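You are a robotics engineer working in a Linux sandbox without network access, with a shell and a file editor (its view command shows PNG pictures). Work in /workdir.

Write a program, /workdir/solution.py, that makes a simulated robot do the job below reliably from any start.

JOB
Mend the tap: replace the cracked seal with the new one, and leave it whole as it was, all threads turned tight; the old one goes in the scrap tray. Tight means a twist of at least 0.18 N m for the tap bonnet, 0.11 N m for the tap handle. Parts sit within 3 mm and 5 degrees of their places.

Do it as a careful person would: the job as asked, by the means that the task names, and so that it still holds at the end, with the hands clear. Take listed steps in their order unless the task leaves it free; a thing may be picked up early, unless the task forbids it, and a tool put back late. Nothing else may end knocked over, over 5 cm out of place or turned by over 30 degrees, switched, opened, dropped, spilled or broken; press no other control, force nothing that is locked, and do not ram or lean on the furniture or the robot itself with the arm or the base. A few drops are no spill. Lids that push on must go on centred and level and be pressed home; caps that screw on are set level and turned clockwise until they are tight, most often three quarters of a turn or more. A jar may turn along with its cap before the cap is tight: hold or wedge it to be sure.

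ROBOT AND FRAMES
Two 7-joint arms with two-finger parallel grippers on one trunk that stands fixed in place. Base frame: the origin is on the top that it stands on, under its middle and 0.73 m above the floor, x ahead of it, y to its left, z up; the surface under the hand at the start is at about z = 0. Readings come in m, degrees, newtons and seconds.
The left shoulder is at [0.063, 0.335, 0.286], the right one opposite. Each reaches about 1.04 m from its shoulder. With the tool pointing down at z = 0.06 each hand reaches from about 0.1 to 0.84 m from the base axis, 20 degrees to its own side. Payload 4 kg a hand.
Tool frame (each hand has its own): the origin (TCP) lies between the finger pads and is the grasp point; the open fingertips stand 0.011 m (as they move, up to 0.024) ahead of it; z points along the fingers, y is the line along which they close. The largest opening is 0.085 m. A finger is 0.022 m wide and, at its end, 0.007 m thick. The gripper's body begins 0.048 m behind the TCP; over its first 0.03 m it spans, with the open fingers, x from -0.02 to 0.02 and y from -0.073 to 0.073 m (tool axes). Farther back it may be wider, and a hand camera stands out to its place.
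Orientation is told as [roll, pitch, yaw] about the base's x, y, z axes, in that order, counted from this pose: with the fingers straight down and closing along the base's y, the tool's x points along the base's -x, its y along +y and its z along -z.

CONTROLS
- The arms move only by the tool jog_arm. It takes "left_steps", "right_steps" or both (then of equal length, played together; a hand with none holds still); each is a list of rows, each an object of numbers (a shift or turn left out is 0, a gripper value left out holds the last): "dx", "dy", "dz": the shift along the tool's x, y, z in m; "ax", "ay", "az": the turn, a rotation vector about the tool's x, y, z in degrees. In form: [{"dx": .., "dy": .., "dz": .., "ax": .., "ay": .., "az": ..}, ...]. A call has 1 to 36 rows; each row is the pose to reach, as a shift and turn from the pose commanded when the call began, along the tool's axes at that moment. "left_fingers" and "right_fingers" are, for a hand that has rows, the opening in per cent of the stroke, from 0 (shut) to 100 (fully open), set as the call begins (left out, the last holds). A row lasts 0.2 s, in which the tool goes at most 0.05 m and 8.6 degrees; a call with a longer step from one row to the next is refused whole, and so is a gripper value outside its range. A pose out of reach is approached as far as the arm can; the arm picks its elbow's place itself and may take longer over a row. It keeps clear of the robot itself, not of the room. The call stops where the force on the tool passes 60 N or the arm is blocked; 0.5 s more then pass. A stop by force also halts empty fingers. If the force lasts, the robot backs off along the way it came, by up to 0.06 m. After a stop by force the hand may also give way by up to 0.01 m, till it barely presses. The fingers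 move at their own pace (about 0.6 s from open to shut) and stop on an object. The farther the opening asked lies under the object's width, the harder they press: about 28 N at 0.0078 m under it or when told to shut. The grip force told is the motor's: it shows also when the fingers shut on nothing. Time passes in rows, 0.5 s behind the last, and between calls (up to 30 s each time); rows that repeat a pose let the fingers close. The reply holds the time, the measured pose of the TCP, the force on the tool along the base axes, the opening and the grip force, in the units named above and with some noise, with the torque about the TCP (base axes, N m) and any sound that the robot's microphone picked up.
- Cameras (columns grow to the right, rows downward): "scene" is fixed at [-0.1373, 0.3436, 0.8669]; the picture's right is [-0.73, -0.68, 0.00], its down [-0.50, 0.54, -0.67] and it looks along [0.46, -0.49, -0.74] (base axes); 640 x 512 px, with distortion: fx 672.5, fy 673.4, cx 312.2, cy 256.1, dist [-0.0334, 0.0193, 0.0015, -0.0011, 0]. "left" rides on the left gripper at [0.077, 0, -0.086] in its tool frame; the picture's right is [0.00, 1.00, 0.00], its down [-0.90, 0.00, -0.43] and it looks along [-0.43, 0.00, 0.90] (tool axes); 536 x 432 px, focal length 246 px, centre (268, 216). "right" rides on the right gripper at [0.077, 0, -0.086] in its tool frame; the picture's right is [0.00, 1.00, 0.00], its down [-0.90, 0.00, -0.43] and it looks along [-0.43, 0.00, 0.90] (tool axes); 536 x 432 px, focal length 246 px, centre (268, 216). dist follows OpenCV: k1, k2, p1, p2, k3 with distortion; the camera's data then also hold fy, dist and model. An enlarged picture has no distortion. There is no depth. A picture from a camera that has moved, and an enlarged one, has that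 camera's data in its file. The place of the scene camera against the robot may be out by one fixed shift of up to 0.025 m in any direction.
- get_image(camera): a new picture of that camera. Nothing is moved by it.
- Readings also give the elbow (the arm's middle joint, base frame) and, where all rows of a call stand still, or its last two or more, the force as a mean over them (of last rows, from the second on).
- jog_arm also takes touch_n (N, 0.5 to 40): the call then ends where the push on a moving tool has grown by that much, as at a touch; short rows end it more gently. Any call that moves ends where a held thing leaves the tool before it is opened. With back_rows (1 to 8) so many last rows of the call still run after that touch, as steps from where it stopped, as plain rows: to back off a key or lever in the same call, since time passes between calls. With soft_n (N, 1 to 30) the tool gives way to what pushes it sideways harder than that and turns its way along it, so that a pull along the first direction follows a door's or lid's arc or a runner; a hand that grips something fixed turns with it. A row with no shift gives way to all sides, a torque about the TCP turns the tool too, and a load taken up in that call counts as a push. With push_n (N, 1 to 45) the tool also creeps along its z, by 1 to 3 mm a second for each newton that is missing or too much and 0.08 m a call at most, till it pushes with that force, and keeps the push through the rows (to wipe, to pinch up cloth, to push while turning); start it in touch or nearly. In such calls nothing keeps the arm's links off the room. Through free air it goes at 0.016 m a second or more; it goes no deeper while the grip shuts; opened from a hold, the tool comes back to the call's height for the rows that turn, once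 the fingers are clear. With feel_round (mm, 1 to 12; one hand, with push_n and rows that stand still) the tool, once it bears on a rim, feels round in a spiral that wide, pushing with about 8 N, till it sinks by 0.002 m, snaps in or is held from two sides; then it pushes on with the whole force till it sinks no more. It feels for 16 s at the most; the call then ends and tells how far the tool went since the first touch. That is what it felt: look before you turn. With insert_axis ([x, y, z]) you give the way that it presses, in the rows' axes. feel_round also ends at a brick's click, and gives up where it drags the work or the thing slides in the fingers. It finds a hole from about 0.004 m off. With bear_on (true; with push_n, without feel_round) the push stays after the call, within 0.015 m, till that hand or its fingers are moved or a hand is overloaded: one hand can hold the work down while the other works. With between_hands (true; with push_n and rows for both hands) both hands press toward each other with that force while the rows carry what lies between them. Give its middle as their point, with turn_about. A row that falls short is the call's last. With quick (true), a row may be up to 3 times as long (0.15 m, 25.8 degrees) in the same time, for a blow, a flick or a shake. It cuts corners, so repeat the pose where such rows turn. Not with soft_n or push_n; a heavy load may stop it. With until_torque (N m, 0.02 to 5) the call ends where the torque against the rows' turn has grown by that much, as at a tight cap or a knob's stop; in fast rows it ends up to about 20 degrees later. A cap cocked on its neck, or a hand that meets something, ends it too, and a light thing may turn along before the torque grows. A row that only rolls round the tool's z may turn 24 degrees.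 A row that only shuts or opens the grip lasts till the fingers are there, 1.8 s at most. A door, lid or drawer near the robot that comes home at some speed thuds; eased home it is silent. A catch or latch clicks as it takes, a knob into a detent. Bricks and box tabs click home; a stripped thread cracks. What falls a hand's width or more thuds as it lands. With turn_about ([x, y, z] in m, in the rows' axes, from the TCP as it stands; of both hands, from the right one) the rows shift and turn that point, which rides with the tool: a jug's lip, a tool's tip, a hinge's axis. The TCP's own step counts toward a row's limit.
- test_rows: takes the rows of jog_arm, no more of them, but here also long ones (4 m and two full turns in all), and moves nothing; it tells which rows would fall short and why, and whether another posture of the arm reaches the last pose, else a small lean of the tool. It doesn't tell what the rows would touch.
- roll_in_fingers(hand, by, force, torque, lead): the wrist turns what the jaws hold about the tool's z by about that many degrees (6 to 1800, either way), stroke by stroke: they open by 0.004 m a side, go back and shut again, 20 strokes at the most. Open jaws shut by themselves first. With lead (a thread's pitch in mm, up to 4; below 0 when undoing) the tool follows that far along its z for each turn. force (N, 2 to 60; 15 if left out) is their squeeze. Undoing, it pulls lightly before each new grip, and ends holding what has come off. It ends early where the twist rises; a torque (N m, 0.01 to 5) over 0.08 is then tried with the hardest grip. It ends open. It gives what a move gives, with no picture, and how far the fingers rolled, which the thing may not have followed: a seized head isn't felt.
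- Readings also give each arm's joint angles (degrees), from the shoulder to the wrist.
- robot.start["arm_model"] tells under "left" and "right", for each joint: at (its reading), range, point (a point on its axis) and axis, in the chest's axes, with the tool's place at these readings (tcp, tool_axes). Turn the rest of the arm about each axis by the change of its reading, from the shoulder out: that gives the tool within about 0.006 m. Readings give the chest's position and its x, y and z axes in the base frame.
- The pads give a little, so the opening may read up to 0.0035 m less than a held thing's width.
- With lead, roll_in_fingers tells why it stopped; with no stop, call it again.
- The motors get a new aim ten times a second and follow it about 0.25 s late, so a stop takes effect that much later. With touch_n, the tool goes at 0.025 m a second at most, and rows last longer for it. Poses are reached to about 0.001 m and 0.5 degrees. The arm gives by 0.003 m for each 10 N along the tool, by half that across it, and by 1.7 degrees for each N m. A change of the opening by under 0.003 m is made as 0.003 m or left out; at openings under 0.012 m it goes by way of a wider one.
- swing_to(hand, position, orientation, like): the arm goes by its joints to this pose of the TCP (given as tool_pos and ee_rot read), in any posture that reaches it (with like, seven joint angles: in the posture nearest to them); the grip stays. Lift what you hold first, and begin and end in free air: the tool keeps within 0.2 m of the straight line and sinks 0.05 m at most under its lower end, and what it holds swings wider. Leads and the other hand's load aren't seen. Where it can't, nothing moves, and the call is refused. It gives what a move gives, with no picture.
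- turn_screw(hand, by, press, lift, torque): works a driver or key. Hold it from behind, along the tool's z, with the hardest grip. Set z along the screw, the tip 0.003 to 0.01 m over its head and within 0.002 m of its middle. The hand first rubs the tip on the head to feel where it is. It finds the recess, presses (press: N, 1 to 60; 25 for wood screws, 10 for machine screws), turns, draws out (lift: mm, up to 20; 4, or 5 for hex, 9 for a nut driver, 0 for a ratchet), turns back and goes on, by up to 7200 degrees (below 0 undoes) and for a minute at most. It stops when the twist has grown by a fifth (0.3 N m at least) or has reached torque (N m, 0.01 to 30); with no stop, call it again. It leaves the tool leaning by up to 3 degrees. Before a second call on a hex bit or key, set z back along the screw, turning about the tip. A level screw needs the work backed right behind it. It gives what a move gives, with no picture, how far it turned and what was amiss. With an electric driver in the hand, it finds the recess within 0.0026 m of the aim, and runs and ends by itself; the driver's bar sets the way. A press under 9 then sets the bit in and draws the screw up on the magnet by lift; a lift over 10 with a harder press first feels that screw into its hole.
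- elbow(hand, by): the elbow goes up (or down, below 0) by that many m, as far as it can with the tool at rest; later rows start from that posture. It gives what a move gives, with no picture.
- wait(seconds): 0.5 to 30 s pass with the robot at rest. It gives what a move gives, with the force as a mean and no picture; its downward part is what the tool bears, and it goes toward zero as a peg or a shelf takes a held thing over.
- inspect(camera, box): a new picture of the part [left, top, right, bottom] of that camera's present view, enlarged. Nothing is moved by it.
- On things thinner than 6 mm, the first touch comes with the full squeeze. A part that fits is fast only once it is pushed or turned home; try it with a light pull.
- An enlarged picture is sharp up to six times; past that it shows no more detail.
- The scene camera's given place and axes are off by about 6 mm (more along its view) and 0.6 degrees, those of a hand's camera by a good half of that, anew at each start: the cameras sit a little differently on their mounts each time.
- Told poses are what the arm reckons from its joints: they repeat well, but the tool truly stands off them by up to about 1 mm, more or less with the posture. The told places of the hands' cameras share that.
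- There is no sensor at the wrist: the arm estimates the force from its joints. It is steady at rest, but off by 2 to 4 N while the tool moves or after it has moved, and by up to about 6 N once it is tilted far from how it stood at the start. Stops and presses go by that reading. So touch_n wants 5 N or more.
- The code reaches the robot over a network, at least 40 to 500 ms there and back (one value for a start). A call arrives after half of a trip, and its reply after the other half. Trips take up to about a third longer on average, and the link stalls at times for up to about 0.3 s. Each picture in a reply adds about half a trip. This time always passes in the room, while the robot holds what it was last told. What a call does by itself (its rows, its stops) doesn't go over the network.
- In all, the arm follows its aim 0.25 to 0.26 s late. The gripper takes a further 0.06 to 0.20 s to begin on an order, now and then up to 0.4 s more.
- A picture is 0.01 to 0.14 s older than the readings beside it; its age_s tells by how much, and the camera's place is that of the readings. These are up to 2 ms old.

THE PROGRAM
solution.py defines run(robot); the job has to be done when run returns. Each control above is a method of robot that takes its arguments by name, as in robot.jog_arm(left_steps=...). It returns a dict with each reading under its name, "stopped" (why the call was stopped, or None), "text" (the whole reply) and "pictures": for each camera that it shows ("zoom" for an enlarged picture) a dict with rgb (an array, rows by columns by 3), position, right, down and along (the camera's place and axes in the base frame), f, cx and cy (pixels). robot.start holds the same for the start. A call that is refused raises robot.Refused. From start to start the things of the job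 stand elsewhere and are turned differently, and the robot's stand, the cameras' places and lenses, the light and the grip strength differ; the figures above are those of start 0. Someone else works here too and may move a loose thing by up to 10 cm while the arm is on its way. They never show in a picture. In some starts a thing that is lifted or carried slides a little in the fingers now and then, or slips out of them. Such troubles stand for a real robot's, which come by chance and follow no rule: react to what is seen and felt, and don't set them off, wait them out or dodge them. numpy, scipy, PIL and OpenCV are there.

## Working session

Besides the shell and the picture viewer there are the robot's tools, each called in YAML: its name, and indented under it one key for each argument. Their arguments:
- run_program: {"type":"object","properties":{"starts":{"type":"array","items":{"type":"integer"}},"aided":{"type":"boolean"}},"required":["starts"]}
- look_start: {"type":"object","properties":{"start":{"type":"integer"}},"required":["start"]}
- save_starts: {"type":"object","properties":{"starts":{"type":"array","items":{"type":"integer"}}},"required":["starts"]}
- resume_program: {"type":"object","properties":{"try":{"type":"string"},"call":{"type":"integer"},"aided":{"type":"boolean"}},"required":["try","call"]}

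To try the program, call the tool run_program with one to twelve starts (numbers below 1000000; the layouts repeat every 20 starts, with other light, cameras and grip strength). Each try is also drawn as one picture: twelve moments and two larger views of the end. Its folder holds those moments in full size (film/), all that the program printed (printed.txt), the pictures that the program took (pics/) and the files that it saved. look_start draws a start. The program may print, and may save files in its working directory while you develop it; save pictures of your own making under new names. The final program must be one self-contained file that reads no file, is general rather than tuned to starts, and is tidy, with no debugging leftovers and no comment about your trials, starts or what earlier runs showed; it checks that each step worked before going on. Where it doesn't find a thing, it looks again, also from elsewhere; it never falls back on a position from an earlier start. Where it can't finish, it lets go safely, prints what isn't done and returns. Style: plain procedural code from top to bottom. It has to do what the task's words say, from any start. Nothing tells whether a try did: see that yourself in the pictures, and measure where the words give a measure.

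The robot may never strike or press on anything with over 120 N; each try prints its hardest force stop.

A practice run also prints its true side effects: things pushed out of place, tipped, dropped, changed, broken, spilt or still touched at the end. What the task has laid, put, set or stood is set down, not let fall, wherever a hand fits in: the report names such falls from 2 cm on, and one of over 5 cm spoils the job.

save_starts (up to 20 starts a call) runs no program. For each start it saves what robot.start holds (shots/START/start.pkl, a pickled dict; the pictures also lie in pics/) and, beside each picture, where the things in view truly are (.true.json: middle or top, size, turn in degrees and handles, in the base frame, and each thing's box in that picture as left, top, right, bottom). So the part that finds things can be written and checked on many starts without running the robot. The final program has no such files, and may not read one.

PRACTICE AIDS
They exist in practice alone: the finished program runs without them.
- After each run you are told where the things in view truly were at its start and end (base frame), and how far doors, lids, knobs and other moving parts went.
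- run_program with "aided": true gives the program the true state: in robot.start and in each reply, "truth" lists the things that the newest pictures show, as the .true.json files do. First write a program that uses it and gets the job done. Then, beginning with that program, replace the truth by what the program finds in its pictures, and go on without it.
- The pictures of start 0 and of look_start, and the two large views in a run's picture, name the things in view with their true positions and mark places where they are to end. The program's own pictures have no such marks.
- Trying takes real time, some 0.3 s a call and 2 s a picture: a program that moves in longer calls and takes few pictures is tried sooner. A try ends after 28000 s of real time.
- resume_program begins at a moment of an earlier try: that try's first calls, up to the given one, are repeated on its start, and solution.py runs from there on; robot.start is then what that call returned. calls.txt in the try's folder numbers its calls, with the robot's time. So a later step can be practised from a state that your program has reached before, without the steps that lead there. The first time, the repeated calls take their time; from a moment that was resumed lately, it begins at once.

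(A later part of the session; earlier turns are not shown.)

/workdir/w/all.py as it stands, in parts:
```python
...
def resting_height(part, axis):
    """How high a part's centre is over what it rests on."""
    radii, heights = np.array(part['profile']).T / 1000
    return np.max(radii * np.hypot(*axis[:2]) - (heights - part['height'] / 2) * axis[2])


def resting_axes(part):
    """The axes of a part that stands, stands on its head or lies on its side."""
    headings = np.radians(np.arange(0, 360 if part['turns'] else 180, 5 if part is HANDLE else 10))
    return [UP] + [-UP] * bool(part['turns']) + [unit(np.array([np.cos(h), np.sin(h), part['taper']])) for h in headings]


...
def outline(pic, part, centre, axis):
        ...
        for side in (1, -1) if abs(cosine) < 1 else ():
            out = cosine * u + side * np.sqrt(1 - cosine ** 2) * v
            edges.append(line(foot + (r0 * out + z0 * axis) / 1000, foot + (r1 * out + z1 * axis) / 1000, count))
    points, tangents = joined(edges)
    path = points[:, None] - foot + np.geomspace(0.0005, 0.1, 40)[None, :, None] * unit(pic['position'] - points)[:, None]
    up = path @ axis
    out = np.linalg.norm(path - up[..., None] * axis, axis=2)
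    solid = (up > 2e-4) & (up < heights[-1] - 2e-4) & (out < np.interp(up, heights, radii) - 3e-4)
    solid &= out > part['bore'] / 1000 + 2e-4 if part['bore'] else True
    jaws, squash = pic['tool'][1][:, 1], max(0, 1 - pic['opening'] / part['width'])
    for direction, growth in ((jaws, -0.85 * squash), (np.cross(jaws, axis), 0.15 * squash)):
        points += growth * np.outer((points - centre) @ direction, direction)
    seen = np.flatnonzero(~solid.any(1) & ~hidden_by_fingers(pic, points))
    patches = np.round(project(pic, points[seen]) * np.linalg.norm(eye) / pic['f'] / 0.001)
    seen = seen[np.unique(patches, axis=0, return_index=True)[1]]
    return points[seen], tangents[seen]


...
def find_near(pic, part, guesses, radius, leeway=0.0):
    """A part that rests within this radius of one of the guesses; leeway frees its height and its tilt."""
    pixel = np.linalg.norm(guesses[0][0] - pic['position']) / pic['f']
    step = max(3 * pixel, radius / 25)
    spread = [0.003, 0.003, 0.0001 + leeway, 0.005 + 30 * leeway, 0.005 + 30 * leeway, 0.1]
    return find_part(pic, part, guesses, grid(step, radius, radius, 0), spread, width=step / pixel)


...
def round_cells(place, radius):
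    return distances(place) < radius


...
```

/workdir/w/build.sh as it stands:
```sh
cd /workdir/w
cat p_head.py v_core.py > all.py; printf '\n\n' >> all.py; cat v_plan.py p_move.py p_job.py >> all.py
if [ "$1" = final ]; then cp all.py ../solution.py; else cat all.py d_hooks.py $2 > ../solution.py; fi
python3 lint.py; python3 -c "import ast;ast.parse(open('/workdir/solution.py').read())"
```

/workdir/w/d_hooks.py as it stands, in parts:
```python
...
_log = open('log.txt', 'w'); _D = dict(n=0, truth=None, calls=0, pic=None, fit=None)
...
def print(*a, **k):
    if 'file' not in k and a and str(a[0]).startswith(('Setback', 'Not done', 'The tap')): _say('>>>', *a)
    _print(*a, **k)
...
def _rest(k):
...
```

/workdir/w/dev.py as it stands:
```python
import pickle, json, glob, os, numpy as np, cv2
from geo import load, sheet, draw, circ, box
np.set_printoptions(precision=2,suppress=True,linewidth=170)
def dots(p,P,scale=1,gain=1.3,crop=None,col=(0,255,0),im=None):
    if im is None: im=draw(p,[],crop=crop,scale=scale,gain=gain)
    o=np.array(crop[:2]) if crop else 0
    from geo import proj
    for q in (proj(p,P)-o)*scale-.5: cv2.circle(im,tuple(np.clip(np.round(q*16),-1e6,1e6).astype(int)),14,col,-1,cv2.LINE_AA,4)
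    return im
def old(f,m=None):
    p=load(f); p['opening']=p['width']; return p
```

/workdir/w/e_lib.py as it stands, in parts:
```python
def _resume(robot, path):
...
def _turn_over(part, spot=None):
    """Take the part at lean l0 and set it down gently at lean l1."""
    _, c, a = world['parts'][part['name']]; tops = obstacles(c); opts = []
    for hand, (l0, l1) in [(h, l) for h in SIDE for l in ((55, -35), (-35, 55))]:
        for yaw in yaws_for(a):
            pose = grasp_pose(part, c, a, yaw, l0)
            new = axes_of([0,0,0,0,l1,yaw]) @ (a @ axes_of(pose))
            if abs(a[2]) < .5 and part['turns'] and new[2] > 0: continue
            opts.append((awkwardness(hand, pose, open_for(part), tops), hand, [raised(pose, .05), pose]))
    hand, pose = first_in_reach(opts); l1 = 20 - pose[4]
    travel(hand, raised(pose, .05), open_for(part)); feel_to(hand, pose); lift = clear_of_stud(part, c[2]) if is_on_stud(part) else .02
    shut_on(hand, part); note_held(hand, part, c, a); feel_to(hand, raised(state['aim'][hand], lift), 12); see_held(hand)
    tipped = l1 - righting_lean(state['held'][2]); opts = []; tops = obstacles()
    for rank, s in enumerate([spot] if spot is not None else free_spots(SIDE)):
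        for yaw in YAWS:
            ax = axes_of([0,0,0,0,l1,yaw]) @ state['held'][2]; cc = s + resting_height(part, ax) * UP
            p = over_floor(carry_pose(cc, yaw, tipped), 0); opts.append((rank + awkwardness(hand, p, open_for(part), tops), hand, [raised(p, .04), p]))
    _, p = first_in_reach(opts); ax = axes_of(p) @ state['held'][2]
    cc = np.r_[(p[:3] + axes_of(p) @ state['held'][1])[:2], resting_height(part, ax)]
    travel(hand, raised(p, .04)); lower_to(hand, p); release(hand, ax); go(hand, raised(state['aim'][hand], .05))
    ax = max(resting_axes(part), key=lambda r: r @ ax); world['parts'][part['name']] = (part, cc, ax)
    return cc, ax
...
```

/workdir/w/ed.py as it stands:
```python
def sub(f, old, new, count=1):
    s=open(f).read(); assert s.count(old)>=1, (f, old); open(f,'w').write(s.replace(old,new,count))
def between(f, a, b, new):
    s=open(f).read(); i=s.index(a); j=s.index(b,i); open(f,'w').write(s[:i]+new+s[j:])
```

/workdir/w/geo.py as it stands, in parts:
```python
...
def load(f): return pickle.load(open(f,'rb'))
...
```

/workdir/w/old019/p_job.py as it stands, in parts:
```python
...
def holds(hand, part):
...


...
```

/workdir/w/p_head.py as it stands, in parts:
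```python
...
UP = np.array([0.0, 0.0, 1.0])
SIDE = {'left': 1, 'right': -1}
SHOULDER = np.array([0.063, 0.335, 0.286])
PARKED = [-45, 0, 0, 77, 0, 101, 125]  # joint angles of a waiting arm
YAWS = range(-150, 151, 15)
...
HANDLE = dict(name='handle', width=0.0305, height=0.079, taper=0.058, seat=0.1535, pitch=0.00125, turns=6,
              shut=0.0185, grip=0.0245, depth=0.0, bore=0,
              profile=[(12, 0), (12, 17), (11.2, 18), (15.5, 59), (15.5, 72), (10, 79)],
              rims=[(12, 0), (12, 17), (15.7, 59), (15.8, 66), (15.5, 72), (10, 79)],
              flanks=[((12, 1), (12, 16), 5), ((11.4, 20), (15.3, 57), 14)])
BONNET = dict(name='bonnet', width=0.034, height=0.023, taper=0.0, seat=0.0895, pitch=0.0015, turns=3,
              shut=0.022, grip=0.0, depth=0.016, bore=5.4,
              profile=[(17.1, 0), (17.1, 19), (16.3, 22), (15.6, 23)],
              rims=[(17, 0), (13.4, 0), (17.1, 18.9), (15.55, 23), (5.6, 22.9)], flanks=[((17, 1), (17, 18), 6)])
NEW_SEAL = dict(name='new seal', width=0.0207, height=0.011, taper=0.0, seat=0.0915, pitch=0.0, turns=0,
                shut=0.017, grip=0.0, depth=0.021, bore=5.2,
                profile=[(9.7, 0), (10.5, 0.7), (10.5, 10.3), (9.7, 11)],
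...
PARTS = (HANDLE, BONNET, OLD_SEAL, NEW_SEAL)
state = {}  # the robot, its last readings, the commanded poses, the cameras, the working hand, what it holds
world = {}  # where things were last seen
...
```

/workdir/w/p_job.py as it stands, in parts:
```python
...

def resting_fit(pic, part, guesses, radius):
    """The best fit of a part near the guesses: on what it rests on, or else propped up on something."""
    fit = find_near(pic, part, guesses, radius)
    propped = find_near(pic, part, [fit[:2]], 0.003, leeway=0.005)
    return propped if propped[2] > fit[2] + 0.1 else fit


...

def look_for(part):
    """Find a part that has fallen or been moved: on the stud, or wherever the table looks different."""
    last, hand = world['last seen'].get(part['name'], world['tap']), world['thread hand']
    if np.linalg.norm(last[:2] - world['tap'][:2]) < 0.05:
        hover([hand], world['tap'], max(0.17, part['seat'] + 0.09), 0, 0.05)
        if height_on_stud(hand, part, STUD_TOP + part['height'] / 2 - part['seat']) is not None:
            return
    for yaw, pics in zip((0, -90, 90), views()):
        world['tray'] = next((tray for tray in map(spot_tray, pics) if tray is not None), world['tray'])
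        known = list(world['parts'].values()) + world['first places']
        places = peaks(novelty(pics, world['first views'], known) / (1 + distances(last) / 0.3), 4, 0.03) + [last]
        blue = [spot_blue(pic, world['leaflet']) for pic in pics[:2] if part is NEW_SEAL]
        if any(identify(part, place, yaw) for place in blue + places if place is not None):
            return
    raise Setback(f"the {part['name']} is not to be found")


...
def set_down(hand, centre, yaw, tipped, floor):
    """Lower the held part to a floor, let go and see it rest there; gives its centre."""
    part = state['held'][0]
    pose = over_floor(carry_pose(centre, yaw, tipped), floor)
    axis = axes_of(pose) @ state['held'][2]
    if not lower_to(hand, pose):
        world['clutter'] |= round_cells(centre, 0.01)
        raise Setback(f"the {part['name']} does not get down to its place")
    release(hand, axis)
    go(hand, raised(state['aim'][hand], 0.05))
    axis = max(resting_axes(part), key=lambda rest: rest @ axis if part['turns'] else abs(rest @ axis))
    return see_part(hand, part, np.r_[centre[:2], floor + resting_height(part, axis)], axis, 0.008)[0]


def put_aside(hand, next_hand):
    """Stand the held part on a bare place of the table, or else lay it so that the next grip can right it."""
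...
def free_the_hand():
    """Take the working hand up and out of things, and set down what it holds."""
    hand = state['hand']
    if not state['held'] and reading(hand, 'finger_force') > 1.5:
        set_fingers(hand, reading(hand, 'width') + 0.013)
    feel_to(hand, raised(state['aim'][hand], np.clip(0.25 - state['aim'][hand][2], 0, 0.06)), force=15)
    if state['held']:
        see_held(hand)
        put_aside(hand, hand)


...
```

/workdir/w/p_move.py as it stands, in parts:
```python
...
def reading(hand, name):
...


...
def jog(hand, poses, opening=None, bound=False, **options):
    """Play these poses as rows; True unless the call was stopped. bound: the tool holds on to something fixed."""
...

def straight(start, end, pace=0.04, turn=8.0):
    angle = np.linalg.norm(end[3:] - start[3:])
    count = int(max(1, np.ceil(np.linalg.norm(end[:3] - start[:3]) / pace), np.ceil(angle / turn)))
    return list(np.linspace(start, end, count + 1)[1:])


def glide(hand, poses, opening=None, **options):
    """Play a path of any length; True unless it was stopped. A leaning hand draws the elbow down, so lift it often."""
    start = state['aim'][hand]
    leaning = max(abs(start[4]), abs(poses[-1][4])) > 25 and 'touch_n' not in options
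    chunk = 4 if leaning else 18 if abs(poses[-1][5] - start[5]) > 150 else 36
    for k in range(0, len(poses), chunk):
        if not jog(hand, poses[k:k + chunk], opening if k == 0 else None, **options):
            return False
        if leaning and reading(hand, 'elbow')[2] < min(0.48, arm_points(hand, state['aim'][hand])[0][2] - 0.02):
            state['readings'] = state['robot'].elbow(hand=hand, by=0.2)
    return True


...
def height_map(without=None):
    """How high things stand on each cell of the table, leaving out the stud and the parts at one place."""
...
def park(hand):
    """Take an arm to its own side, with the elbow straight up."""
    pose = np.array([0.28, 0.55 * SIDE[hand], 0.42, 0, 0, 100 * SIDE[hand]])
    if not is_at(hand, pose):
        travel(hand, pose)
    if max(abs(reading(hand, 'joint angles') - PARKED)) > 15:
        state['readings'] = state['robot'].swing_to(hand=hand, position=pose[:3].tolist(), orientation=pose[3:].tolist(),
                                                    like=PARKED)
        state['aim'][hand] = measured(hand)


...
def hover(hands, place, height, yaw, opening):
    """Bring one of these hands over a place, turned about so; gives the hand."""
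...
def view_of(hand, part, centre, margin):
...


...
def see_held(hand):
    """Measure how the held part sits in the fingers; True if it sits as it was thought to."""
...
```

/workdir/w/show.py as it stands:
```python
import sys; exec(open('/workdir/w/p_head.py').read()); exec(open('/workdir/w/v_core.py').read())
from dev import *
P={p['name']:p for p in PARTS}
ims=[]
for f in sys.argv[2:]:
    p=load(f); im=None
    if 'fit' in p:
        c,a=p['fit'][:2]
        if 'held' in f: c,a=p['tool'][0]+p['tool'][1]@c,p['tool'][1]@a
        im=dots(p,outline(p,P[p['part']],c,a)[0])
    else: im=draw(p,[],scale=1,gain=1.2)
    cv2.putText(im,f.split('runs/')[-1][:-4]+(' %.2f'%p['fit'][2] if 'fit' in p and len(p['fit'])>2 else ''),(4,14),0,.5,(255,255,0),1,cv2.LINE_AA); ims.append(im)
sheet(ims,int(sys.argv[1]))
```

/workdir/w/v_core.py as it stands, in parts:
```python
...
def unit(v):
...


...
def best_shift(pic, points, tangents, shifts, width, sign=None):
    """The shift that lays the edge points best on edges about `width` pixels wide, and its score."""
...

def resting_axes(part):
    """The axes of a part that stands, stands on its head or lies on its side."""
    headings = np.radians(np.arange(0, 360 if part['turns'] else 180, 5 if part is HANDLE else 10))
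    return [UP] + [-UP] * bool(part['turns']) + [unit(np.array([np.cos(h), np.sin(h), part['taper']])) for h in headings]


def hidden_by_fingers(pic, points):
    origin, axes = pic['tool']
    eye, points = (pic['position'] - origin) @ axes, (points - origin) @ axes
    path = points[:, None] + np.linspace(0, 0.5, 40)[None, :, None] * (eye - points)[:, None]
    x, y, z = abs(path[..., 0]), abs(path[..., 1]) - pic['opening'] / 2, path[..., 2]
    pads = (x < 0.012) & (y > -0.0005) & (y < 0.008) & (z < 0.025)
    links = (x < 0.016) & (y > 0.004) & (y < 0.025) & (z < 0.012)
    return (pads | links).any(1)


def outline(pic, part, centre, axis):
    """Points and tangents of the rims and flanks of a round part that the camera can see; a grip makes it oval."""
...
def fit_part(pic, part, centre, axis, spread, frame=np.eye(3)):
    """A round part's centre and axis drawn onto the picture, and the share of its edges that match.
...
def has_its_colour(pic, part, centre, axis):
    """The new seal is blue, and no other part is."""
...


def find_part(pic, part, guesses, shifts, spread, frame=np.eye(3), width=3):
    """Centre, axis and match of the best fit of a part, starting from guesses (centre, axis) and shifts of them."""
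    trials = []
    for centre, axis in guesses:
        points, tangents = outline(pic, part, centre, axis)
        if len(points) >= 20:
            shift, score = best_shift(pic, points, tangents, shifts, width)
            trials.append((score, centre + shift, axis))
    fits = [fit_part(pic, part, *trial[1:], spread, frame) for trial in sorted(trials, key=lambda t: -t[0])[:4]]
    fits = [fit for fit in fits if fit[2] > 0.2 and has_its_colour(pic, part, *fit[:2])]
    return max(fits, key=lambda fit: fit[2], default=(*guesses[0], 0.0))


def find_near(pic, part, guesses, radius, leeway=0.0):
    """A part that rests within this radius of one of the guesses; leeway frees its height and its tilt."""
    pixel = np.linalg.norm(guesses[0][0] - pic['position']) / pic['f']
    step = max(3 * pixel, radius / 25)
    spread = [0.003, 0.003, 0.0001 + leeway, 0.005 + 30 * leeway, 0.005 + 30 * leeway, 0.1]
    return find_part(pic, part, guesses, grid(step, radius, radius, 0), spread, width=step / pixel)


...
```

```bash
cd /workdir/runs; cut -c1-170 025_start12/log.txt | head -90
```

```text
 296.6 #147   jog r travel 25 [278.2, -549.5, 422.4] [0.1, 0.0, -100.2] F [-0.1, 0.8, 0.5] Tz -0.13 w 47.3 0.1 el 0.7  
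 302.8 #148   jog r travel 2 [280.3, -549.8, 419.3] [0.1, -0.1, -99.7] F [-0.9, 0.9, 0.6] Tz 0.03 w 47.3 0.0 el 0.7  
 303.8 #149    swing_to right [0.06, -0.33, 0.71] [280.3, -549.9, 419.6] [-33.8, -0.5, 11.4, 86.4, 0.0, 94.3, 125.2] 
 308.8 #150 plan left [184.0, 272.0, 28.0] [0.0, -35.0, 150.0] cost 4.1
 308.8 #151   jog l travel 4 [244.3, 449.1, 303.7] [0.0, -13.1, 118.4] F [1.4, -0.6, -0.6] Tz 0.28 w 47.3 0.1 el 0.7  
 310.5 #152   jog l travel 4 [210.0, 347.8, 186.4] [0.1, -25.8, 136.4] F [0.9, 0.5, -0.2] Tz 0.27 w 47.3 0.0 el 0.7  
 312.7 #153   jog l travel 4 [184.5, 271.5, 78.2] [-0.1, -35.2, 149.9] F [0.7, -0.1, 0.3] Tz 0.14 w 47.3 0.1 el 0.61  
 314.1 #154   jog l travel 1 [184.4, 271.5, 78.3] [-0.1, -35.1, 149.9] F [0.0, 0.3, 0.7] Tz 0.11 w 47.3 0.1 el 0.62  
 315.0 #155   jog l feel_to 11 [184.8, 271.6, 28.6] [-0.1, -35.1, 149.9] F [0.5, 1.8, -0.1] Tz 0.25 w 47.3 0.0 el 0.57  
 317.8 #156   jog l set_finge 1 [184.7, 271.6, 28.5] [-0.1, -34.6, 149.9] F [0.2, 1.4, -0.8] Tz 0.08 w 34.8 36.1 el 0.58  
 319.0 #157   jog l feel_to 4 [184.7, 271.8, 48.4] [-0.1, -34.9, 149.9] F [0.9, 1.5, -2.5] Tz 0.07 w 34.8 36.6 el 0.59  
 320.4 #158 held bonnet match 0.77 [1.9, -0.5, 18.5] [-32.8, -0.0] was [1.9, 0.0, 19.3] [-32.4, 0.1] err ([0.2, 0.8, 0.1], 'tilt', 0) 001_held_bonnet
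 320.4 #158 peaks [([360.0, 74.0], 0.31), ([248.0, -14.0], 0.28), ([402.0, 102.0], 0.28), ([438.0, 138.0], 0.24), ([326.0, 34.0], 0.18), ([342.0, 122.0], 0.17)]
 320.4 #159 plan left [374.0, 83.0, 26.0] [0.0, 55.0, 30.0] cost 7.0
 320.4 #160   jog l travel 4 [194.3, 261.3, 168.1] [-0.2, -30.4, 143.7] F [0.6, 1.5, -1.4] Tz 0.13 w 34.8 35.8 el 0.68  
 322.8 #161   jog l travel 4 [234.7, 222.3, 169.0] [-0.1, -11.3, 118.4] F [0.3, 1.0, -2.1] Tz 0.09 w 34.8 35.6 el 0.7  
 324.2 #162   jog l travel 4 [273.9, 182.0, 168.3] [-0.1, 8.0, 93.2] F [-0.4, 1.5, -1.9] Tz -0.02 w 34.8 36.5 el 0.7  
 325.6 #163   jog l travel 4 [313.9, 142.9, 168.1] [-0.1, 26.8, 68.0] F [-0.5, 0.8, -1.3] Tz 0.2 w 34.8 36.2 el 0.62  
 327.0 #164   jog l travel 4 [354.0, 102.5, 169.1] [-0.5, 45.5, 42.1] F [-0.1, 1.7, -0.8] Tz 0.37 w 34.8 35.7 el 0.48  
 328.4 #165    elbow left [0.31, 0.3, 0.62] [353.7, 103.2, 168.6] [8.4, 37.2, -1.7, 101.4, -34.7, 75.8, 147.1] 
 331.7 #166   jog l travel 4 [374.4, 83.1, 100.3] [0.0, 55.1, 30.3] F [-0.9, 1.4, -0.8] Tz 0.44 w 34.8 35.9 el 0.52  
 333.1 #167   jog l travel 2 [373.8, 82.6, 67.0] [0.1, 55.0, 29.9] F [-0.3, 2.7, -0.9] Tz 0.34 w 34.8 35.8 el 0.5  
 334.1 #168   jog l feel_to 16 [374.0, 82.6, 26.2] [0.1, 55.1, 29.9] F [-0.3, 2.4, 1.1] Tz 0.47 w 34.8 35.9 el 0.47 stopped in row 16 (left hand): the force on the tool c
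 338.1 #169   jog l set_finge 1 [374.0, 82.6, 26.1] [0.1, 55.1, 29.9] F [0.0, 2.1, 0.5] Tz 0.47 w 47.3 0.0 el 0.47  
 339.1 #170   jog l _turn_ove 3 [373.4, 82.5, 75.8] [0.1, 55.0, 29.9] F [0.2, 2.6, -0.6] Tz 0.29 w 47.3 0.1 el 0.5  
 340.3 #170 identify ['bonnet']
 340.3 #171 plan left [360.0, 74.0, 130.0] [0.0, 0.0, 0.0] cost 1.0
 340.3 #172   jog l travel 4 [372.6, 82.6, 220.7] [-0.1, 54.7, 29.8] F [-0.5, 2.1, -0.7] Tz 0.23 w 60.0 0.1 el 0.59  
 342.4 #173   jog l travel 4 [368.4, 79.1, 255.7] [-0.1, 34.1, 18.6] F [0.6, 0.8, -0.2] Tz 0.17 w 60.0 0.0 el 0.64  
 343.8 #174   jog l travel 4 [362.2, 75.9, 255.6] [-0.2, 6.9, 3.9] F [0.8, -0.2, -0.5] Tz 0.13 w 60.0 0.0 el 0.69  
 346.0 #175   jog l travel 4 [359.5, 74.7, 161.4] [0.2, 0.0, 0.0] F [0.6, 1.1, 0.7] Tz 0.24 w 60.0 0.0 el 0.68  
 347.5 #176   jog l travel 2 [360.0, 74.2, 130.3] [0.2, 0.0, 0.0] F [0.7, -0.7, 0.0] Tz 0.1 w 60.0 0.0 el 0.67  
 349.3 #177 see bonnet match 0.78 [357.9, 76.3, 17.1] [0.87, 0.5, -0.0] moved [-2.1, 2.3, 5.6] err ([-0.1, 0.3, -0.9], 'tilt', 90) 002_see_bonnet
 349.3 #177 see bonnet match 0.69 [357.6, 76.6, 18.0] [0.86, 0.51, -0.0] moved [-0.3, 0.3, 0.8] err ([-0.4, 0.6, -0.0], 'tilt', 90) 003_see_bonnet
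 349.3 #178 plan left [360.0, 74.0, 130.0] [0.0, 0.0, 45.0] cost 1.5
 349.3 #179   jog l travel 15 [359.6, 74.0, 130.7] [0.0, 0.2, 45.1] F [0.8, 0.6, -0.2] Tz 0.12 w 60.0 0.1 el 0.67  
 355.2 #180 see bonnet match 0.52 [361.6, 72.9, 17.1] [0.89, 0.45, -0.0] moved [1.6, -1.1, 5.6] err ([3.6, -3.1, -0.9], 'tilt', 90) 004_see_bonnet
 355.2 #180 see bonnet match 0.57 [360.0, 75.2, 15.7] [0.89, 0.45, 0.01] moved [-1.6, 2.2, -1.4] err ([2.0, -0.8, -2.3], 'tilt', 90) 005_see_bonnet
 355.2 #180 see bonnet match 0.76 [358.6, 76.3, 17.2] [0.87, 0.49, -0.01] moved [0.7, -0.0, 0.0] err ([0.6, 0.3, -0.8], 'tilt', 90) 006_see_bonnet
 355.2 #180 see bonnet match 0.53 [359.5, 73.4, 17.1] [0.9, 0.44, 0.0] moved [-2.1, 0.5, -0.0] err ([1.5, -2.6, -0.9], 'tilt', 90) 007_see_bonnet
 355.2 #181 plan left [350.0, 72.0, 30.0] [0.0, -35.0, 29.8] cost 8.6
 355.2 #182   jog l travel 4 [359.8, 74.3, 260.4] [-0.1, 0.2, 45.1] F [0.4, 0.5, -0.7] Tz 0.01 w 47.3 0.0 el 0.69  
 358.4 #183   jog l travel 4 [351.9, 71.8, 260.1] [-0.2, -27.9, 33.0] F [1.5, 0.3, -1.7] Tz 0.04 w 47.3 0.0 el 0.69  
 359.9 #184   jog l travel 4 [349.4, 71.3, 152.1] [-0.1, -35.2, 29.9] F [2.0, 0.9, 0.0] Tz 0.03 w 47.3 0.1 el 0.66  
 361.4 #185   jog l travel 3 [349.9, 71.8, 79.6] [0.0, -35.1, 29.8] F [1.3, -0.4, 0.0] Tz 0.18 w 47.3 0.1 el 0.62  
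 362.6 #186   jog l feel_to 10 [350.1, 71.9, 30.3] [-0.1, -35.0, 29.8] F [1.1, -0.4, 0.2] Tz 0.25 w 47.3 0.0 el 0.59  
 365.2 #187   jog l set_finge 1 [350.0, 71.9, 30.3] [-0.1, -35.0, 29.8] F [0.8, -0.7, 0.4] Tz 0.21 w 34.8 36.2 el 0.59  
 366.4 #188   jog l feel_to 4 [349.8, 71.2, 50.5] [-0.1, -35.0, 29.8] F [0.9, -0.6, -1.4] Tz -0.02 w 34.8 36.2 el 0.6  
 367.8 #189 held bonnet match 0.51 [0.2, 0.1, 15.6] [-47.0, 0.1] was [0.2, -0.0, 16.0] [-46.8, 0.1] err ([-0.6, -0.4, 0.6], 'tilt', 90) 008_held_bonnet
 367.8 #189 peaks [([360.0, 74.0], 0.31), ([248.0, -14.0], 0.28), ([402.0, 102.0], 0.28), ([438.0, 138.0], 0.24), ([326.0, 34.0], 0.18), ([342.0, 122.0], 0.17)]
 367.8 #190 plan left [371.0, 80.0, 23.0] [0.0, 55.0, 30.0] cost 7.0
 367.8 #191   jog l travel 4 [349.9, 72.0, 184.3] [-0.1, -35.0, 29.8] F [0.8, -0.2, -0.3] Tz 0.03 w 34.8 35.6 el 0.67  
 370.6 #192   jog l travel 4 [353.6, 73.2, 250.5] [0.0, -20.0, 29.7] F [0.7, 0.9, -0.3] Tz 0.04 w 34.8 35.5 el 0.7  
 372.0 #193   jog l travel 4 [361.0, 75.3, 249.6] [0.0, 9.8, 29.8] F [0.2, -0.7, -1.7] Tz 0.19 w 34.8 36.2 el 0.69  
 373.4 #194   jog l travel 4 [368.7, 78.8, 250.1] [0.1, 40.0, 29.9] F [0.4, 0.9, -1.2] Tz 0.3 w 34.8 35.7 el 0.64  
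 374.8 #195   jog l travel 4 [370.6, 80.3, 175.7] [0.4, 55.1, 30.6] F [-0.2, 2.6, -0.2] Tz 0.41 w 34.8 36.0 el 0.56  
 376.2 #196   jog l travel 4 [370.9, 80.0, 62.5] [0.0, 55.1, 30.2] F [-0.3, 2.6, -1.3] Tz 0.5 w 34.8 36.1 el 0.5  
 377.7 #197   jog l feel_to 15 [371.7, 80.0, 22.2] [0.0, 55.1, 30.2] F [-0.3, 2.0, 1.8] Tz 0.41 w 34.8 35.6 el 0.46 stopped in row 15 (left hand): the force on the tool c
 381.4 #198   jog l set_finge 1 [370.7, 80.8, 22.1] [0.0, 55.1, 30.2] F [-0.3, 2.0, 1.1] Tz 0.45 w 46.8 0.0 el 0.46  
 382.4 #199   jog l _turn_ove 3 [371.1, 80.8, 72.2] [0.0, 55.1, 30.2] F [-0.8, 3.5, 0.1] Tz 0.5 w 46.8 0.0 el 0.5  
 383.6 #200 plan left [360.0, 74.0, 130.0] [0.0, 0.0, 0.0] cost 1.0
 383.6 #201   jog l travel 4 [370.6, 81.1, 216.0] [0.0, 55.0, 30.3] F [-0.2, 1.4, -0.3] Tz 0.18 w 60.0 0.0 el 0.58  
 385.9 #202   jog l travel 4 [367.6, 78.1, 251.7] [0.2, 34.5, 18.7] F [-0.6, 0.6, -0.3] Tz 0.1 w 60.0 0.0 el 0.64  
 387.3 #203   jog l travel 4 [361.0, 73.9, 252.1] [-0.4, 6.9, 3.6] F [0.8, 1.0, -1.0] Tz 0.1 w 60.0 0.1 el 0.68  
 388.7 #204   jog l travel 4 [359.2, 74.6, 160.3] [0.2, 0.0, 0.1] F [0.5, 0.3, -0.1] Tz 0.08 w 60.0 0.0 el 0.67  
 390.1 #205   jog l travel 2 [360.0, 74.2, 130.7] [0.2, 0.0, 0.1] F [0.5, 0.3, 0.2] Tz 0.06 w 60.0 0.0 el 0.67  
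 391.1 #206 009_upside
 391.1 #207   jog l travel 17 [280.7, 550.7, 419.2] [-0.2, 0.1, 100.0] F [0.1, -1.2, -0.2] Tz 0.08 w 60.0 0.1 el 0.71  
 395.8 #208    swing_to left [0.05, 0.33, 0.71] [280.3, 549.6, 420.2] [-34.3, -0.7, 10.8, 86.5, 0.0, 94.1, 125.2] 
 398.4 #209 plan right [360.0, 74.0, 130.0] [0.0, 0.0, -75.0] cost 2.6
 398.4 #210   jog r travel 22 [359.5, 74.3, 129.9] [-0.2, -0.1, -75.2] F [2.1, 1.1, -0.3] Tz 0.1 w 60.0 0.1 el 0.6  
 404.9 #211 010_upside
 404.9 #212 plan right [360.0, 74.0, 130.0] [0.0, 0.0, -135.0] cost 1.2
 404.9 #213   jog r travel 15 [359.6, 74.3, 129.8] [-0.1, -0.1, -134.8] F [1.1, 0.6, 0.0] Tz -0.03 w 60.0 0.0 el 0.62  
 409.3 #214 011_upside
 409.3 #215 plan right [360.0, 74.0, 80.0] [0.0, 0.0, 0.0] cost 0.2
 409.3 #216   jog r travel 25 [359.9, 73.7, 79.8] [0.0, 0.0, 0.0] F [0.8, 0.0, 0.2] Tz 0.16 w 60.0 0.0 el 0.55  
 415.8 #217 012_upside
 415.8 #218 plan right [360.0, 74.0, 80.0] [0.0, 0.0, -90.0] cost 0.6
 415.8 #219   jog r travel 21 [359.7, 73.4, 80.0] [0.1, 0.1, -90.0] F [1.3, 0.1, 0.0] Tz -0.09 w 60.0 0.0 el 0.59  
 421.5 #220 013_upside
 421.5 #221   test right hand would fall short: row 2, 3, 4 (row 2: the arm would meet the other arm; short by 0.076 m and 18.0 degrees; another post
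 421.5 #222 plan right [88.0, 176.0, 28.0] [0.0, -35.0, -15.0] cost 5.4
 421.5 #223   jog r travel 4 [335.2, 82.7, 178.8] [0.4, -3.2, -83.2] F [1.1, 0.5, 1.0] Tz 0.0 w 34.0 0.0 el 0.62  
 424.0 #224   jog r travel 4 [235.5, 120.3, 178.1] [0.1, -15.9, -55.7] F [0.1, -0.8, 0.2] Tz 0.08 w 34.0 0.1 el 0.6  
 425.4 #225   jog r travel 4 [137.6, 157.8, 177.9] [-0.2, -28.8, -28.7] F [1.2, -0.8, -1.2] Tz -0.01 w 34.0 0.1 el 0.57  
 426.8 #226   jog r travel 4 [87.6, 176.1, 111.6] [-0.1, -35.2, -14.9] F [0.5, -0.8, 0.7] Tz 0.11 w 34.0 0.0 el 0.53  
 428.2 #227   jog r travel 2 [87.9, 176.4, 78.0] [0.0, -35.0, -14.9] F [0.5, -1.1, 0.2] Tz 0.17 w 34.0 0.0 el 0.51  
 429.2 #228   jog r feel_to 10 [88.0, 176.2, 28.1] [-0.1, -35.0, -14.9] F [1.1, -0.7, 0.4] Tz 0.06 w 34.0 0.1 el 0.48  
 431.8 #229   jog r set_finge 1 [88.0, 176.1, 28.0] [-0.1, -35.0, -14.9] F [1.0, -0.6, 0.4] Tz 0.04 w 19.2 5.9 el 0.48  
```

```bash
cd /workdir/runs; cut -c1-420 025_start12/log.txt | tail -n +91; grep "#221" 025_start12/log.txt; cd ../w; python3 show.py 3 ../runs/025_start12/*upside.pkl ../runs/025_start12/008*.pkl
```

```text
 433.0 #230   jog r feel_to 4 [88.5, 176.1, 48.0] [-0.1, -35.0, -14.9] F [1.0, -0.5, -1.0] Tz -0.23 w 19.2 5.8 el 0.49  
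 434.4 #231 held new seal match 0.74 [1.7, -0.4, 25.0] [-34.2, 1.8] was [3.0, 0.0, 25.4] [-32.9, -0.1] err None 014_held_new_seal
 434.4 #231 peaks [([248.0, -14.0], 0.28), ([440.0, 138.0], 0.24), ([294.0, 10.0], 0.16), ([206.0, 14.0], 0.15), ([332.0, 132.0], 0.13), ([486.0, 118.0], 0.12)]
 434.4 #232 plan right [422.0, 127.0, 24.0] [0.0, 55.0, -150.0] cost 8.9
 434.4 #233   jog r travel 4 [88.7, 176.0, 188.9] [0.0, -34.9, -14.9] F [-0.2, -1.9, -0.8] Tz 0.1 w 19.2 6.0 el 0.56  
 437.1 #234   jog r travel 4 [126.0, 170.2, 187.9] [0.2, -24.8, -30.5] F [1.4, 0.0, -0.3] Tz -0.03 w 19.2 6.4 el 0.57  
 438.3 #234 REFUSED jog_arm row 1 steps farther than a row can; nothing moved
 421.5 #221   test right hand would fall short: row 2, 3, 4 (row 2: the arm would meet the other arm; short by 0.076 m and 18.0 degrees; another post
```

View /workdir/w/m.png

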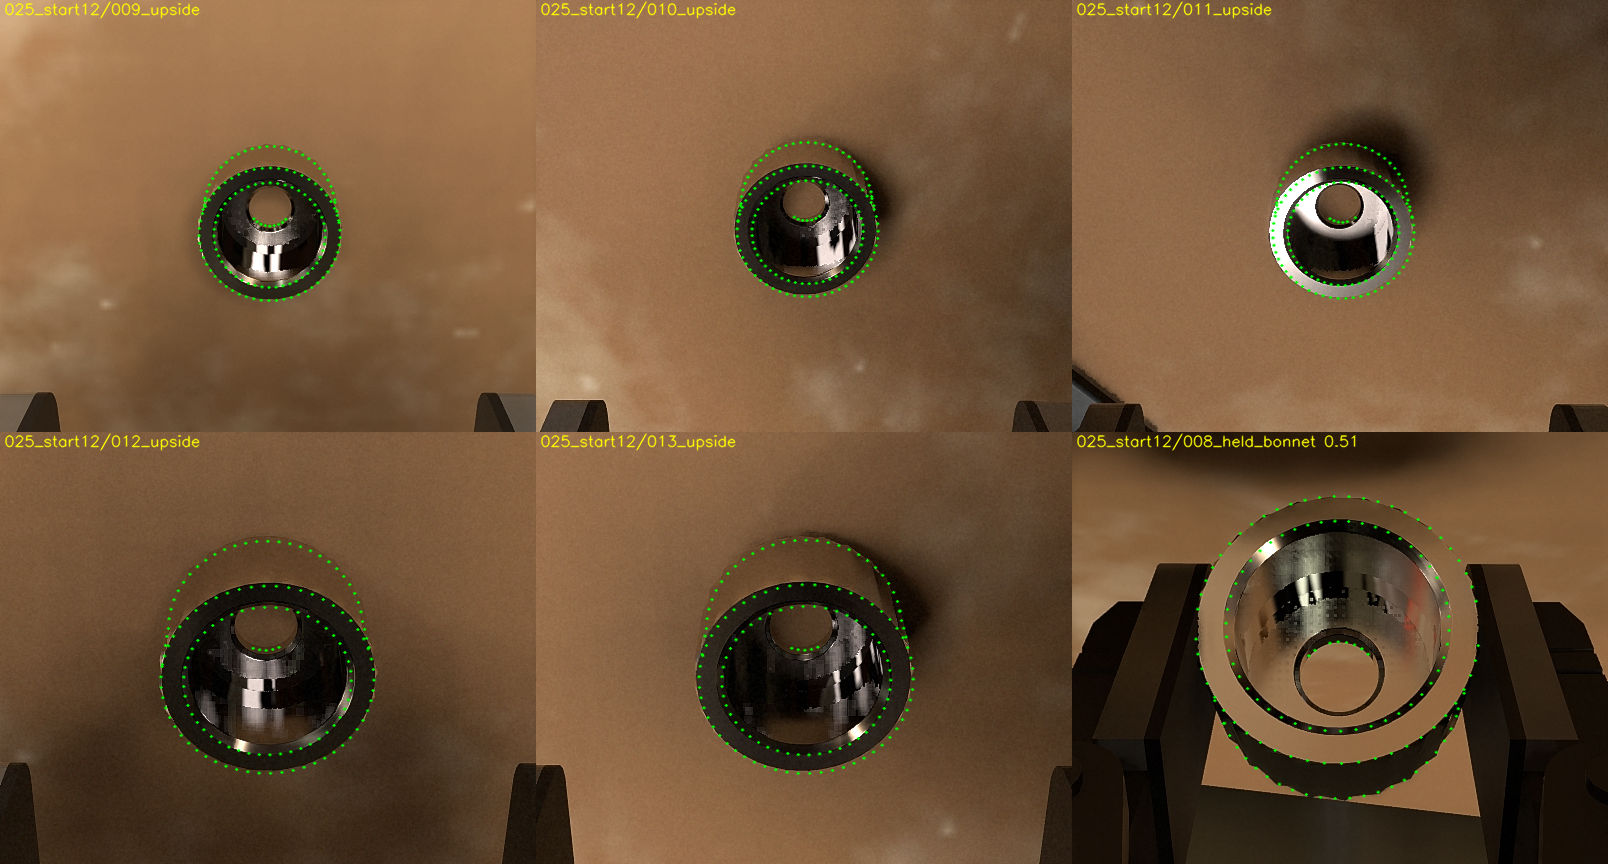

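```bash
cd /workdir/w; python3 - <<'EOF'
from ed import *
sub('p_head.py',"(13.4, 0)","(13, 0)")
sub('p_head.py',"bore=0,","bore=[(0, 0), (0, 79)],")
sub('p_head.py',"bore=5.4,","bore=[(12.6, 0), (12.4, 20), (5.4, 21), (5.4, 23)],")
sub('p_head.py',"bore=5.2,","bore=[(5.2, 0), (5.2, 11)],")
sub('p_head.py',"0, 0, 77, 0, 101, 125]","0, 0, 86, 0, 94, 125]")
sub('v_core.py',"""    solid &= out > part['bore'] / 1000 + 2e-4 if part['bore'] else True
""","""    solid &= out > np.interp(up, *(np.array(part['bore']).T[::-1] / 1000)) + 2e-4
""")
sub('p_move.py',"max(abs(reading(hand, 'joint angles') - PARKED)) > 15","reading(hand, 'elbow')[2] < 0.69")
sub('p_move.py',"turn=8.0","turn=7.5")
sub('p_move.py',"""150 else 36
""","""150 else 32
""")
sub('p_move.py',"""        if not jog(hand, poses[k:k + chunk], opening if k == 0 else None, **options):""","""        rows = straight(state['aim'][hand], poses[k], 0.045, 8) + poses[k + 1:k + chunk]
        if not jog(hand, rows, opening if k == 0 else None, **options):""")
EOF
sh build.sh; cat > t15.py <<'EOF'
import sys; exec(open('/workdir/w/all.py').read())
from dev import *
import time
P={p['name']:p for p in PARTS}; N={'handle':'tap handle','bonnet':'tap bonnet'}
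for f in sys.argv[2:]:
    p=load(f); part=P[sys.argv[1]]
    t=[x for x in p['truth'] if x['name']==N.get(p['part'],p['part'])]
    if not t: continue
    t=t[0]; place=np.array(t['centre'])+[.008,-.011,0]; out=''; t0=time.time()
    ax=resting_axes(part); groups=[ax[:1],ax[1:2],ax[2:]] if part['turns'] else [ax[:1],ax[1:]]
    for g in groups+[ax]:
        c,a,m=find_near(p,part,[(np.r_[place[:2],resting_height(part,a)],a) for a in g],0.03)
        out+=' | %.2f %s'%(m,np.round((c-t['centre'])[:2]*1000,1))
    print(f[8:],t['tilt'],out,np.round(a,2),'%.1fs'%(time.time()-t0))
EOF
python3 t15.py bonnet ../runs/025_start12/*upside.pkl ../runs/024_start12/*lying.pkl ../runs/025_start12/00[24]*.pkl ../runs/022_start1[47]/*see_bonnet.pkl ../runs/021_start28/03[357]*.pkl
```

```text
undefined set() unused {None} long [812, 1199] lines 1372
024_start12/002_lying.pkl 90  | 0.35 [10.2 -0.5] | 0.43 [-0.6  0.9] | 0.67 [-2.9  0.9] | 0.67 [-2.9  0.9] [ 0.48  0.87 -0.  ] 3.3s
024_start12/003_lying.pkl 90  | 0.43 [ 6.4 -3.7] | 0.53 [1.5 0.1] | 0.51 [ 3.5 -2. ] | 0.51 [ 3.5 -2. ] [-0.88  0.47  0.  ] 3.3s
024_start12/004_lying.pkl 90  | 0.48 [-2.8 -0.1] | 0.45 [-1.3  0.3] | 0.59 [ 0.4 -0.9] | 0.59 [ 0.4 -0.9] [-0.86  0.51  0.  ] 3.2s
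024_start12/005_lying.pkl 90  | 0.42 [0.8 1. ] | 0.38 [ 6.3 -0.5] | 0.62 [-2.   0.7] | 0.62 [-2.   0.7] [ 0.48  0.88 -0.  ] 3.5s
024_start12/006_lying.pkl 90  | 0.49 [-1.6 -2.5] | 0.41 [-1.3 -1. ] | 0.56 [-0.5 -0.3] | 0.56 [-0.5 -0.3] [-0.87  0.49  0.  ] 3.2s
025_start12/002_see_bonnet.pkl 90  | 0.37 [0.1 0.9] | 0.35 [2.1 1.5] | 0.68 [-0.1  0.3] | 0.68 [-0.1  0.3] [ 0.87  0.5  -0.01] 3.4s
025_start12/004_see_bonnet.pkl 90  | 0.37 [9.1 1.4] | 0.37 [ 5.6 -1.4] | 0.73 [0.6 0.3] | 0.73 [0.6 0.3] [ 0.87  0.5  -0.01] 3.2s
022_start14/017_see_bonnet.pkl 0  | 0.79 [-0.3  0.1] | 0.52 [-1.9 -0.2] | 0.34 [-4.1  0.9] | 0.79 [-0.3  0.1] [ 0. -0.  1.] 3.7s
022_start14/030_see_bonnet.pkl 0  | 0.77 [-0.1  0.3] | 0.44 [-1.7  0.3] | 0.33 [-3.8 -0.6] | 0.77 [-0.1  0.3] [ 0. -0.  1.] 3.4s
022_start14/031_see_bonnet.pkl 0  | 0.64 [-0.2  0.1] | 0.47 [-2.6  0.2] | 0.38 [  2.2 -17.3] | 0.64 [-0.2  0.1] [0.01 0.01 1.  ] 3.4s
022_start17/017_see_bonnet.pkl 0  | 0.82 [ 0.7 -0. ] | 0.43 [-0.8 -0.1] | 0.26 [-2.3 -1.2] | 0.82 [ 0.7 -0. ] [-0. -0.  1.] 3.7s
022_start17/033_see_bonnet.pkl 0  | 0.82 [ 0.9 -0. ] | 0.49 [-0.7 -0.1] | 0.24 [-2.2 -1.2] | 0.82 [ 0.9 -0. ] [ 0. -0.  1.] 3.5s
022_start17/034_see_bonnet.pkl 0  | 0.75 [ 0.6 -0.1] | 0.43 [-1.5 -0.2] | 0.33 [10. 12.] | 0.75 [ 0.6 -0.1] [ 0.01 -0.    1.  ] 3.3s
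021_start28/033_see_bonnet.pkl 0  | 0.82 [-0.5 -0.1] | 0.52 [-2.1 -0.8] | 0.28 [-4.8 -3.7] | 0.82 [-0.5 -0.1] [0.01 0.   1.  ] 3.4s
021_start28/035_see_bonnet.pkl 0  | 0.84 [-0.4 -0.2] | 0.64 [-3.1 -0.3] | 0.33 [-15.5 -27.7] | 0.33 [-15.5 -27.7] [ 0.14  0.99 -0.  ] 3.3s
021_start28/037_see_bonnet.pkl 0  | 0.00 [  8. -11.] | 0.00 [  8. -11.] | 0.00 [  8. -11.] | 0.00 [  8. -11.] [0. 0. 1.] 3.0s
```

```bash
cd /workdir/w; cat > t16.py <<'EOF'
import sys; exec(open('/workdir/w/all.py').read())
from dev import *
import time
P={p['name']:p for p in PARTS}; N={'handle':'tap handle','bonnet':'tap bonnet'}
for f in sys.argv[2:]:
    p=load(f); part=P[sys.argv[1]]
    t=[x for x in p['truth'] if x['name']==N.get(p['part'],p['part'])]
    c0=np.array(t[0]['centre']) if t else p['guess'][0]; place=c0+[.008,-.011,0]; out=[]; t0=time.time()
    for a in resting_axes(part):
        c,b,m=find_near(p,part,[(np.r_[place[:2],resting_height(part,a)],a)],0.03)
        out.append((m,'%.2f %s %s'%(m,np.round((c-c0)[:2]*1000).astype(int),'U' if b[2]>.9 else 'D' if b[2]<-.9 else '%.0f'%np.degrees(np.arctan2(b[1],b[0])))))
    print(f[8:-4],' | '.join(o[1] for o in sorted(out)[::-1][:6]),'%.1fs'%(time.time()-t0))
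EOF
python3 t16.py bonnet ../runs/025_start12/*upside.pkl ../runs/024_start12/*lying.pkl ../runs/025_start12/00[24]*.pkl
```

```text
025_start12/009_upside 0.74 [0 0] D | 0.51 [1 0] U | 0.36 [12 -4] 161 | 0.36 [2 1] -98 | 0.36 [1 6] 104 | 0.34 [0 4] -90 3.0s
025_start12/010_upside 0.72 [-1  1] D | 0.64 [ 0 -1] U | 0.58 [-2  3] -152 | 0.55 [3 3] 124 | 0.55 [-3  3] -159 | 0.53 [2 2] -49 3.0s
025_start12/011_upside 0.70 [0 1] D | 0.52 [4 1] 20 | 0.51 [3 3] 93 | 0.51 [2 2] -39 | 0.50 [2 1] -179 | 0.48 [4 3] 34 2.9s
025_start12/012_upside 0.68 [-1  0] D | 0.50 [1 0] U | 0.47 [10  5] -159 | 0.47 [ 7 -5] 142 | 0.46 [ 8 -3] -31 | 0.45 [8 1] 9 3.2s
025_start12/013_upside 0.77 [0 1] D | 0.60 [ 0 -1] U | 0.54 [-1  4] -1 | 0.50 [2 3] 140 | 0.49 [3 6] -111 | 0.47 [2 4] 131 2.8s
024_start12/002_lying 0.67 [-3  1] 61 | 0.60 [-3  1] 63 | 0.52 [-3  1] -117 | 0.46 [-2  1] -124 | 0.46 [0 4] 41 | 0.46 [11  2] -160 2.9s
024_start12/003_lying 0.78 [-1  0] 60 | 0.61 [0 3] -120 | 0.55 [3 0] -47 | 0.54 [ 3 -1] 68 | 0.53 [2 0] D | 0.52 [1 0] -101 3.0s
024_start12/004_lying 0.81 [-1  1] 60 | 0.59 [ 0 -1] 149 | 0.55 [-1  1] 53 | 0.53 [-2  0] -127 | 0.52 [5 6] 88 | 0.52 [-2  0] -121 2.8s
024_start12/005_lying 0.62 [-2  1] 62 | 0.53 [-1  0] 69 | 0.50 [3 0] -118 | 0.50 [7 4] -150 | 0.47 [ 1 -1] -107 | 0.45 [0 2] 80 3.1s
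024_start12/006_lying 0.56 [0 0] 150 | 0.52 [-1  1] 52 | 0.52 [-3  0] -129 | 0.50 [ 7 -5] 170 | 0.49 [0 0] -111 | 0.49 [ 5 -9] 132 3.0s
025_start12/002_see_bonnet 0.68 [0 0] 30 | 0.49 [0 1] 103 | 0.48 [5 1] -51 | 0.48 [0 0] 112 | 0.46 [-1 -1] -61 | 0.46 [4 3] 120 2.8s
025_start12/004_see_bonnet 0.73 [1 0] 30 | 0.51 [ 4 -2] 11 | 0.51 [ 3 -1] 116 | 0.50 [ 2 -3] -159 | 0.47 [ 3 -1] 39 | 0.47 [5 0] 91 2.8s
```

```bash
cd /workdir/w; python3 - <<'EOF'
from ed import *
between('v_core.py','def find_part','def find_near','''def find_part(pic, part, guesses, shifts, spread, frame=np.eye(3), width=3):
    """Centre, axis and match of the best fit of a part, starting from guesses (centre, axis) and shifts of them."""
    starts = guesses[:1]
    for centre, axis in guesses:
        points, tangents = outline(pic, part, centre, axis)
        if len(points) >= 20:
            starts.append((centre + best_shift(pic, points, tangents, shifts, width)[0], axis))
    fits = [fit_part(pic, part, centre, axis, spread, frame) for centre, axis in starts]
    fits = [fit for fit in fits if fit[2] > 0.2 and has_its_colour(pic, part, *fit[:2])]
    return max(fits, key=lambda fit: fit[2], default=(*guesses[0], 0.0))


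''')
between('v_core.py','def resting_axes','def hidden_by','''def resting_axes(part):
    """The axes of a part that stands, that lies on its side, and that stands on its head: a list for each."""
    headings = np.radians(np.arange(0, 360 if part['turns'] else 180, 5 if part is HANDLE else 10))
    lying = [unit(np.array([np.cos(heading), np.sin(heading), part['taper']])) for heading in headings]
    return [[UP], lying] + [[-UP]] * bool(part['turns'])


''')
between('p_job.py','def resting_fit','def look_for','''def resting_fits(pic, part, place):
    """The best fit near a place for each way that a part can rest, and the best of them propped up on something."""
    floor = height_map()[round_cells(place, 0.01)].min()
    floor *= floor < 0.006
    fits = [find_near(pic, part, [(np.r_[place[:2], floor + resting_height(part, axis)], axis) for axis in axes], 0.03)
            for axes in resting_axes(part)]
    best = max(fits, key=lambda fit: fit[2])
    propped = find_near(pic, part, [best[:2]], 0.003, leeway=0.005)
    return [fit for fit in fits + [propped] * bool(propped[2] > best[2] + 0.1) if fit[2] > 0.45]


def identify(part, place, yaw):
    """Look closely at a place from three sides; True if they agree that the part rests there, whichever way up."""
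    pics, fits = [], []
    for turn in (0, 80, -80):
        try:
            hand = hover(SIDE, place, 0.13, yaw + turn, 0.06)
        except Setback:
            return False
        pics.append(view_of(hand, part, place * [1, 1, 0] + 0.015 * UP, 0.03))
        fits += [fit for fit in resting_fits(pics[-1], part, place)
                 if all(np.linalg.norm(fit[0] - other) > 0.012 for _, other, _ in world['parts'].values())]
        if not fits:
            return False
    matches = [np.mean([find_near(pic, part, [fit[:2]], 0.001)[2] for pic in pics]) for fit in fits]
    if max(matches) < 0.53:
        return False
    centre, axis, _ = fits[np.argmax(matches)]
    world['parts'][part['name']] = (part, centre, np.sign(axis[2]) * UP if abs(axis[2]) > 0.995 else axis)
    return True


''')
sub('p_job.py',"axis = max(resting_axes(part), key=","axis = max(sum(resting_axes(part), []), key=")
sub('e_lib.py',"max(resting_axes(part), key=","max(sum(resting_axes(part), []), key=")
sub('p_job.py','''    """Take the working hand up and out of things, and set down what it holds."""''','''    """Take the working hand up and out of things, and set down what it holds, to be looked at afresh."""''')
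sub('p_job.py','''        see_held(hand)
        put_aside(hand, hand)


def attempt''','''        part = state['held'][0]
        see_held(hand)
        put_aside(hand, hand)
        del world['parts'][part['name']]


def attempt''')
EOF
cat e_lib.py > e22.py; cat >> e22.py <<'EOF'
def run(robot):
    _resume(robot, '/workdir/runs/022_start12/ck_145.pkl'); state['hand'] = 'left'
    try: _rest(2)
    except Exception: print(_tb.format_exc()[-600:])
    _log.close()
EOF
sh build.sh x e22.py
```

```text
undefined set() unused {None} long [812, 1201] lines 1376
```

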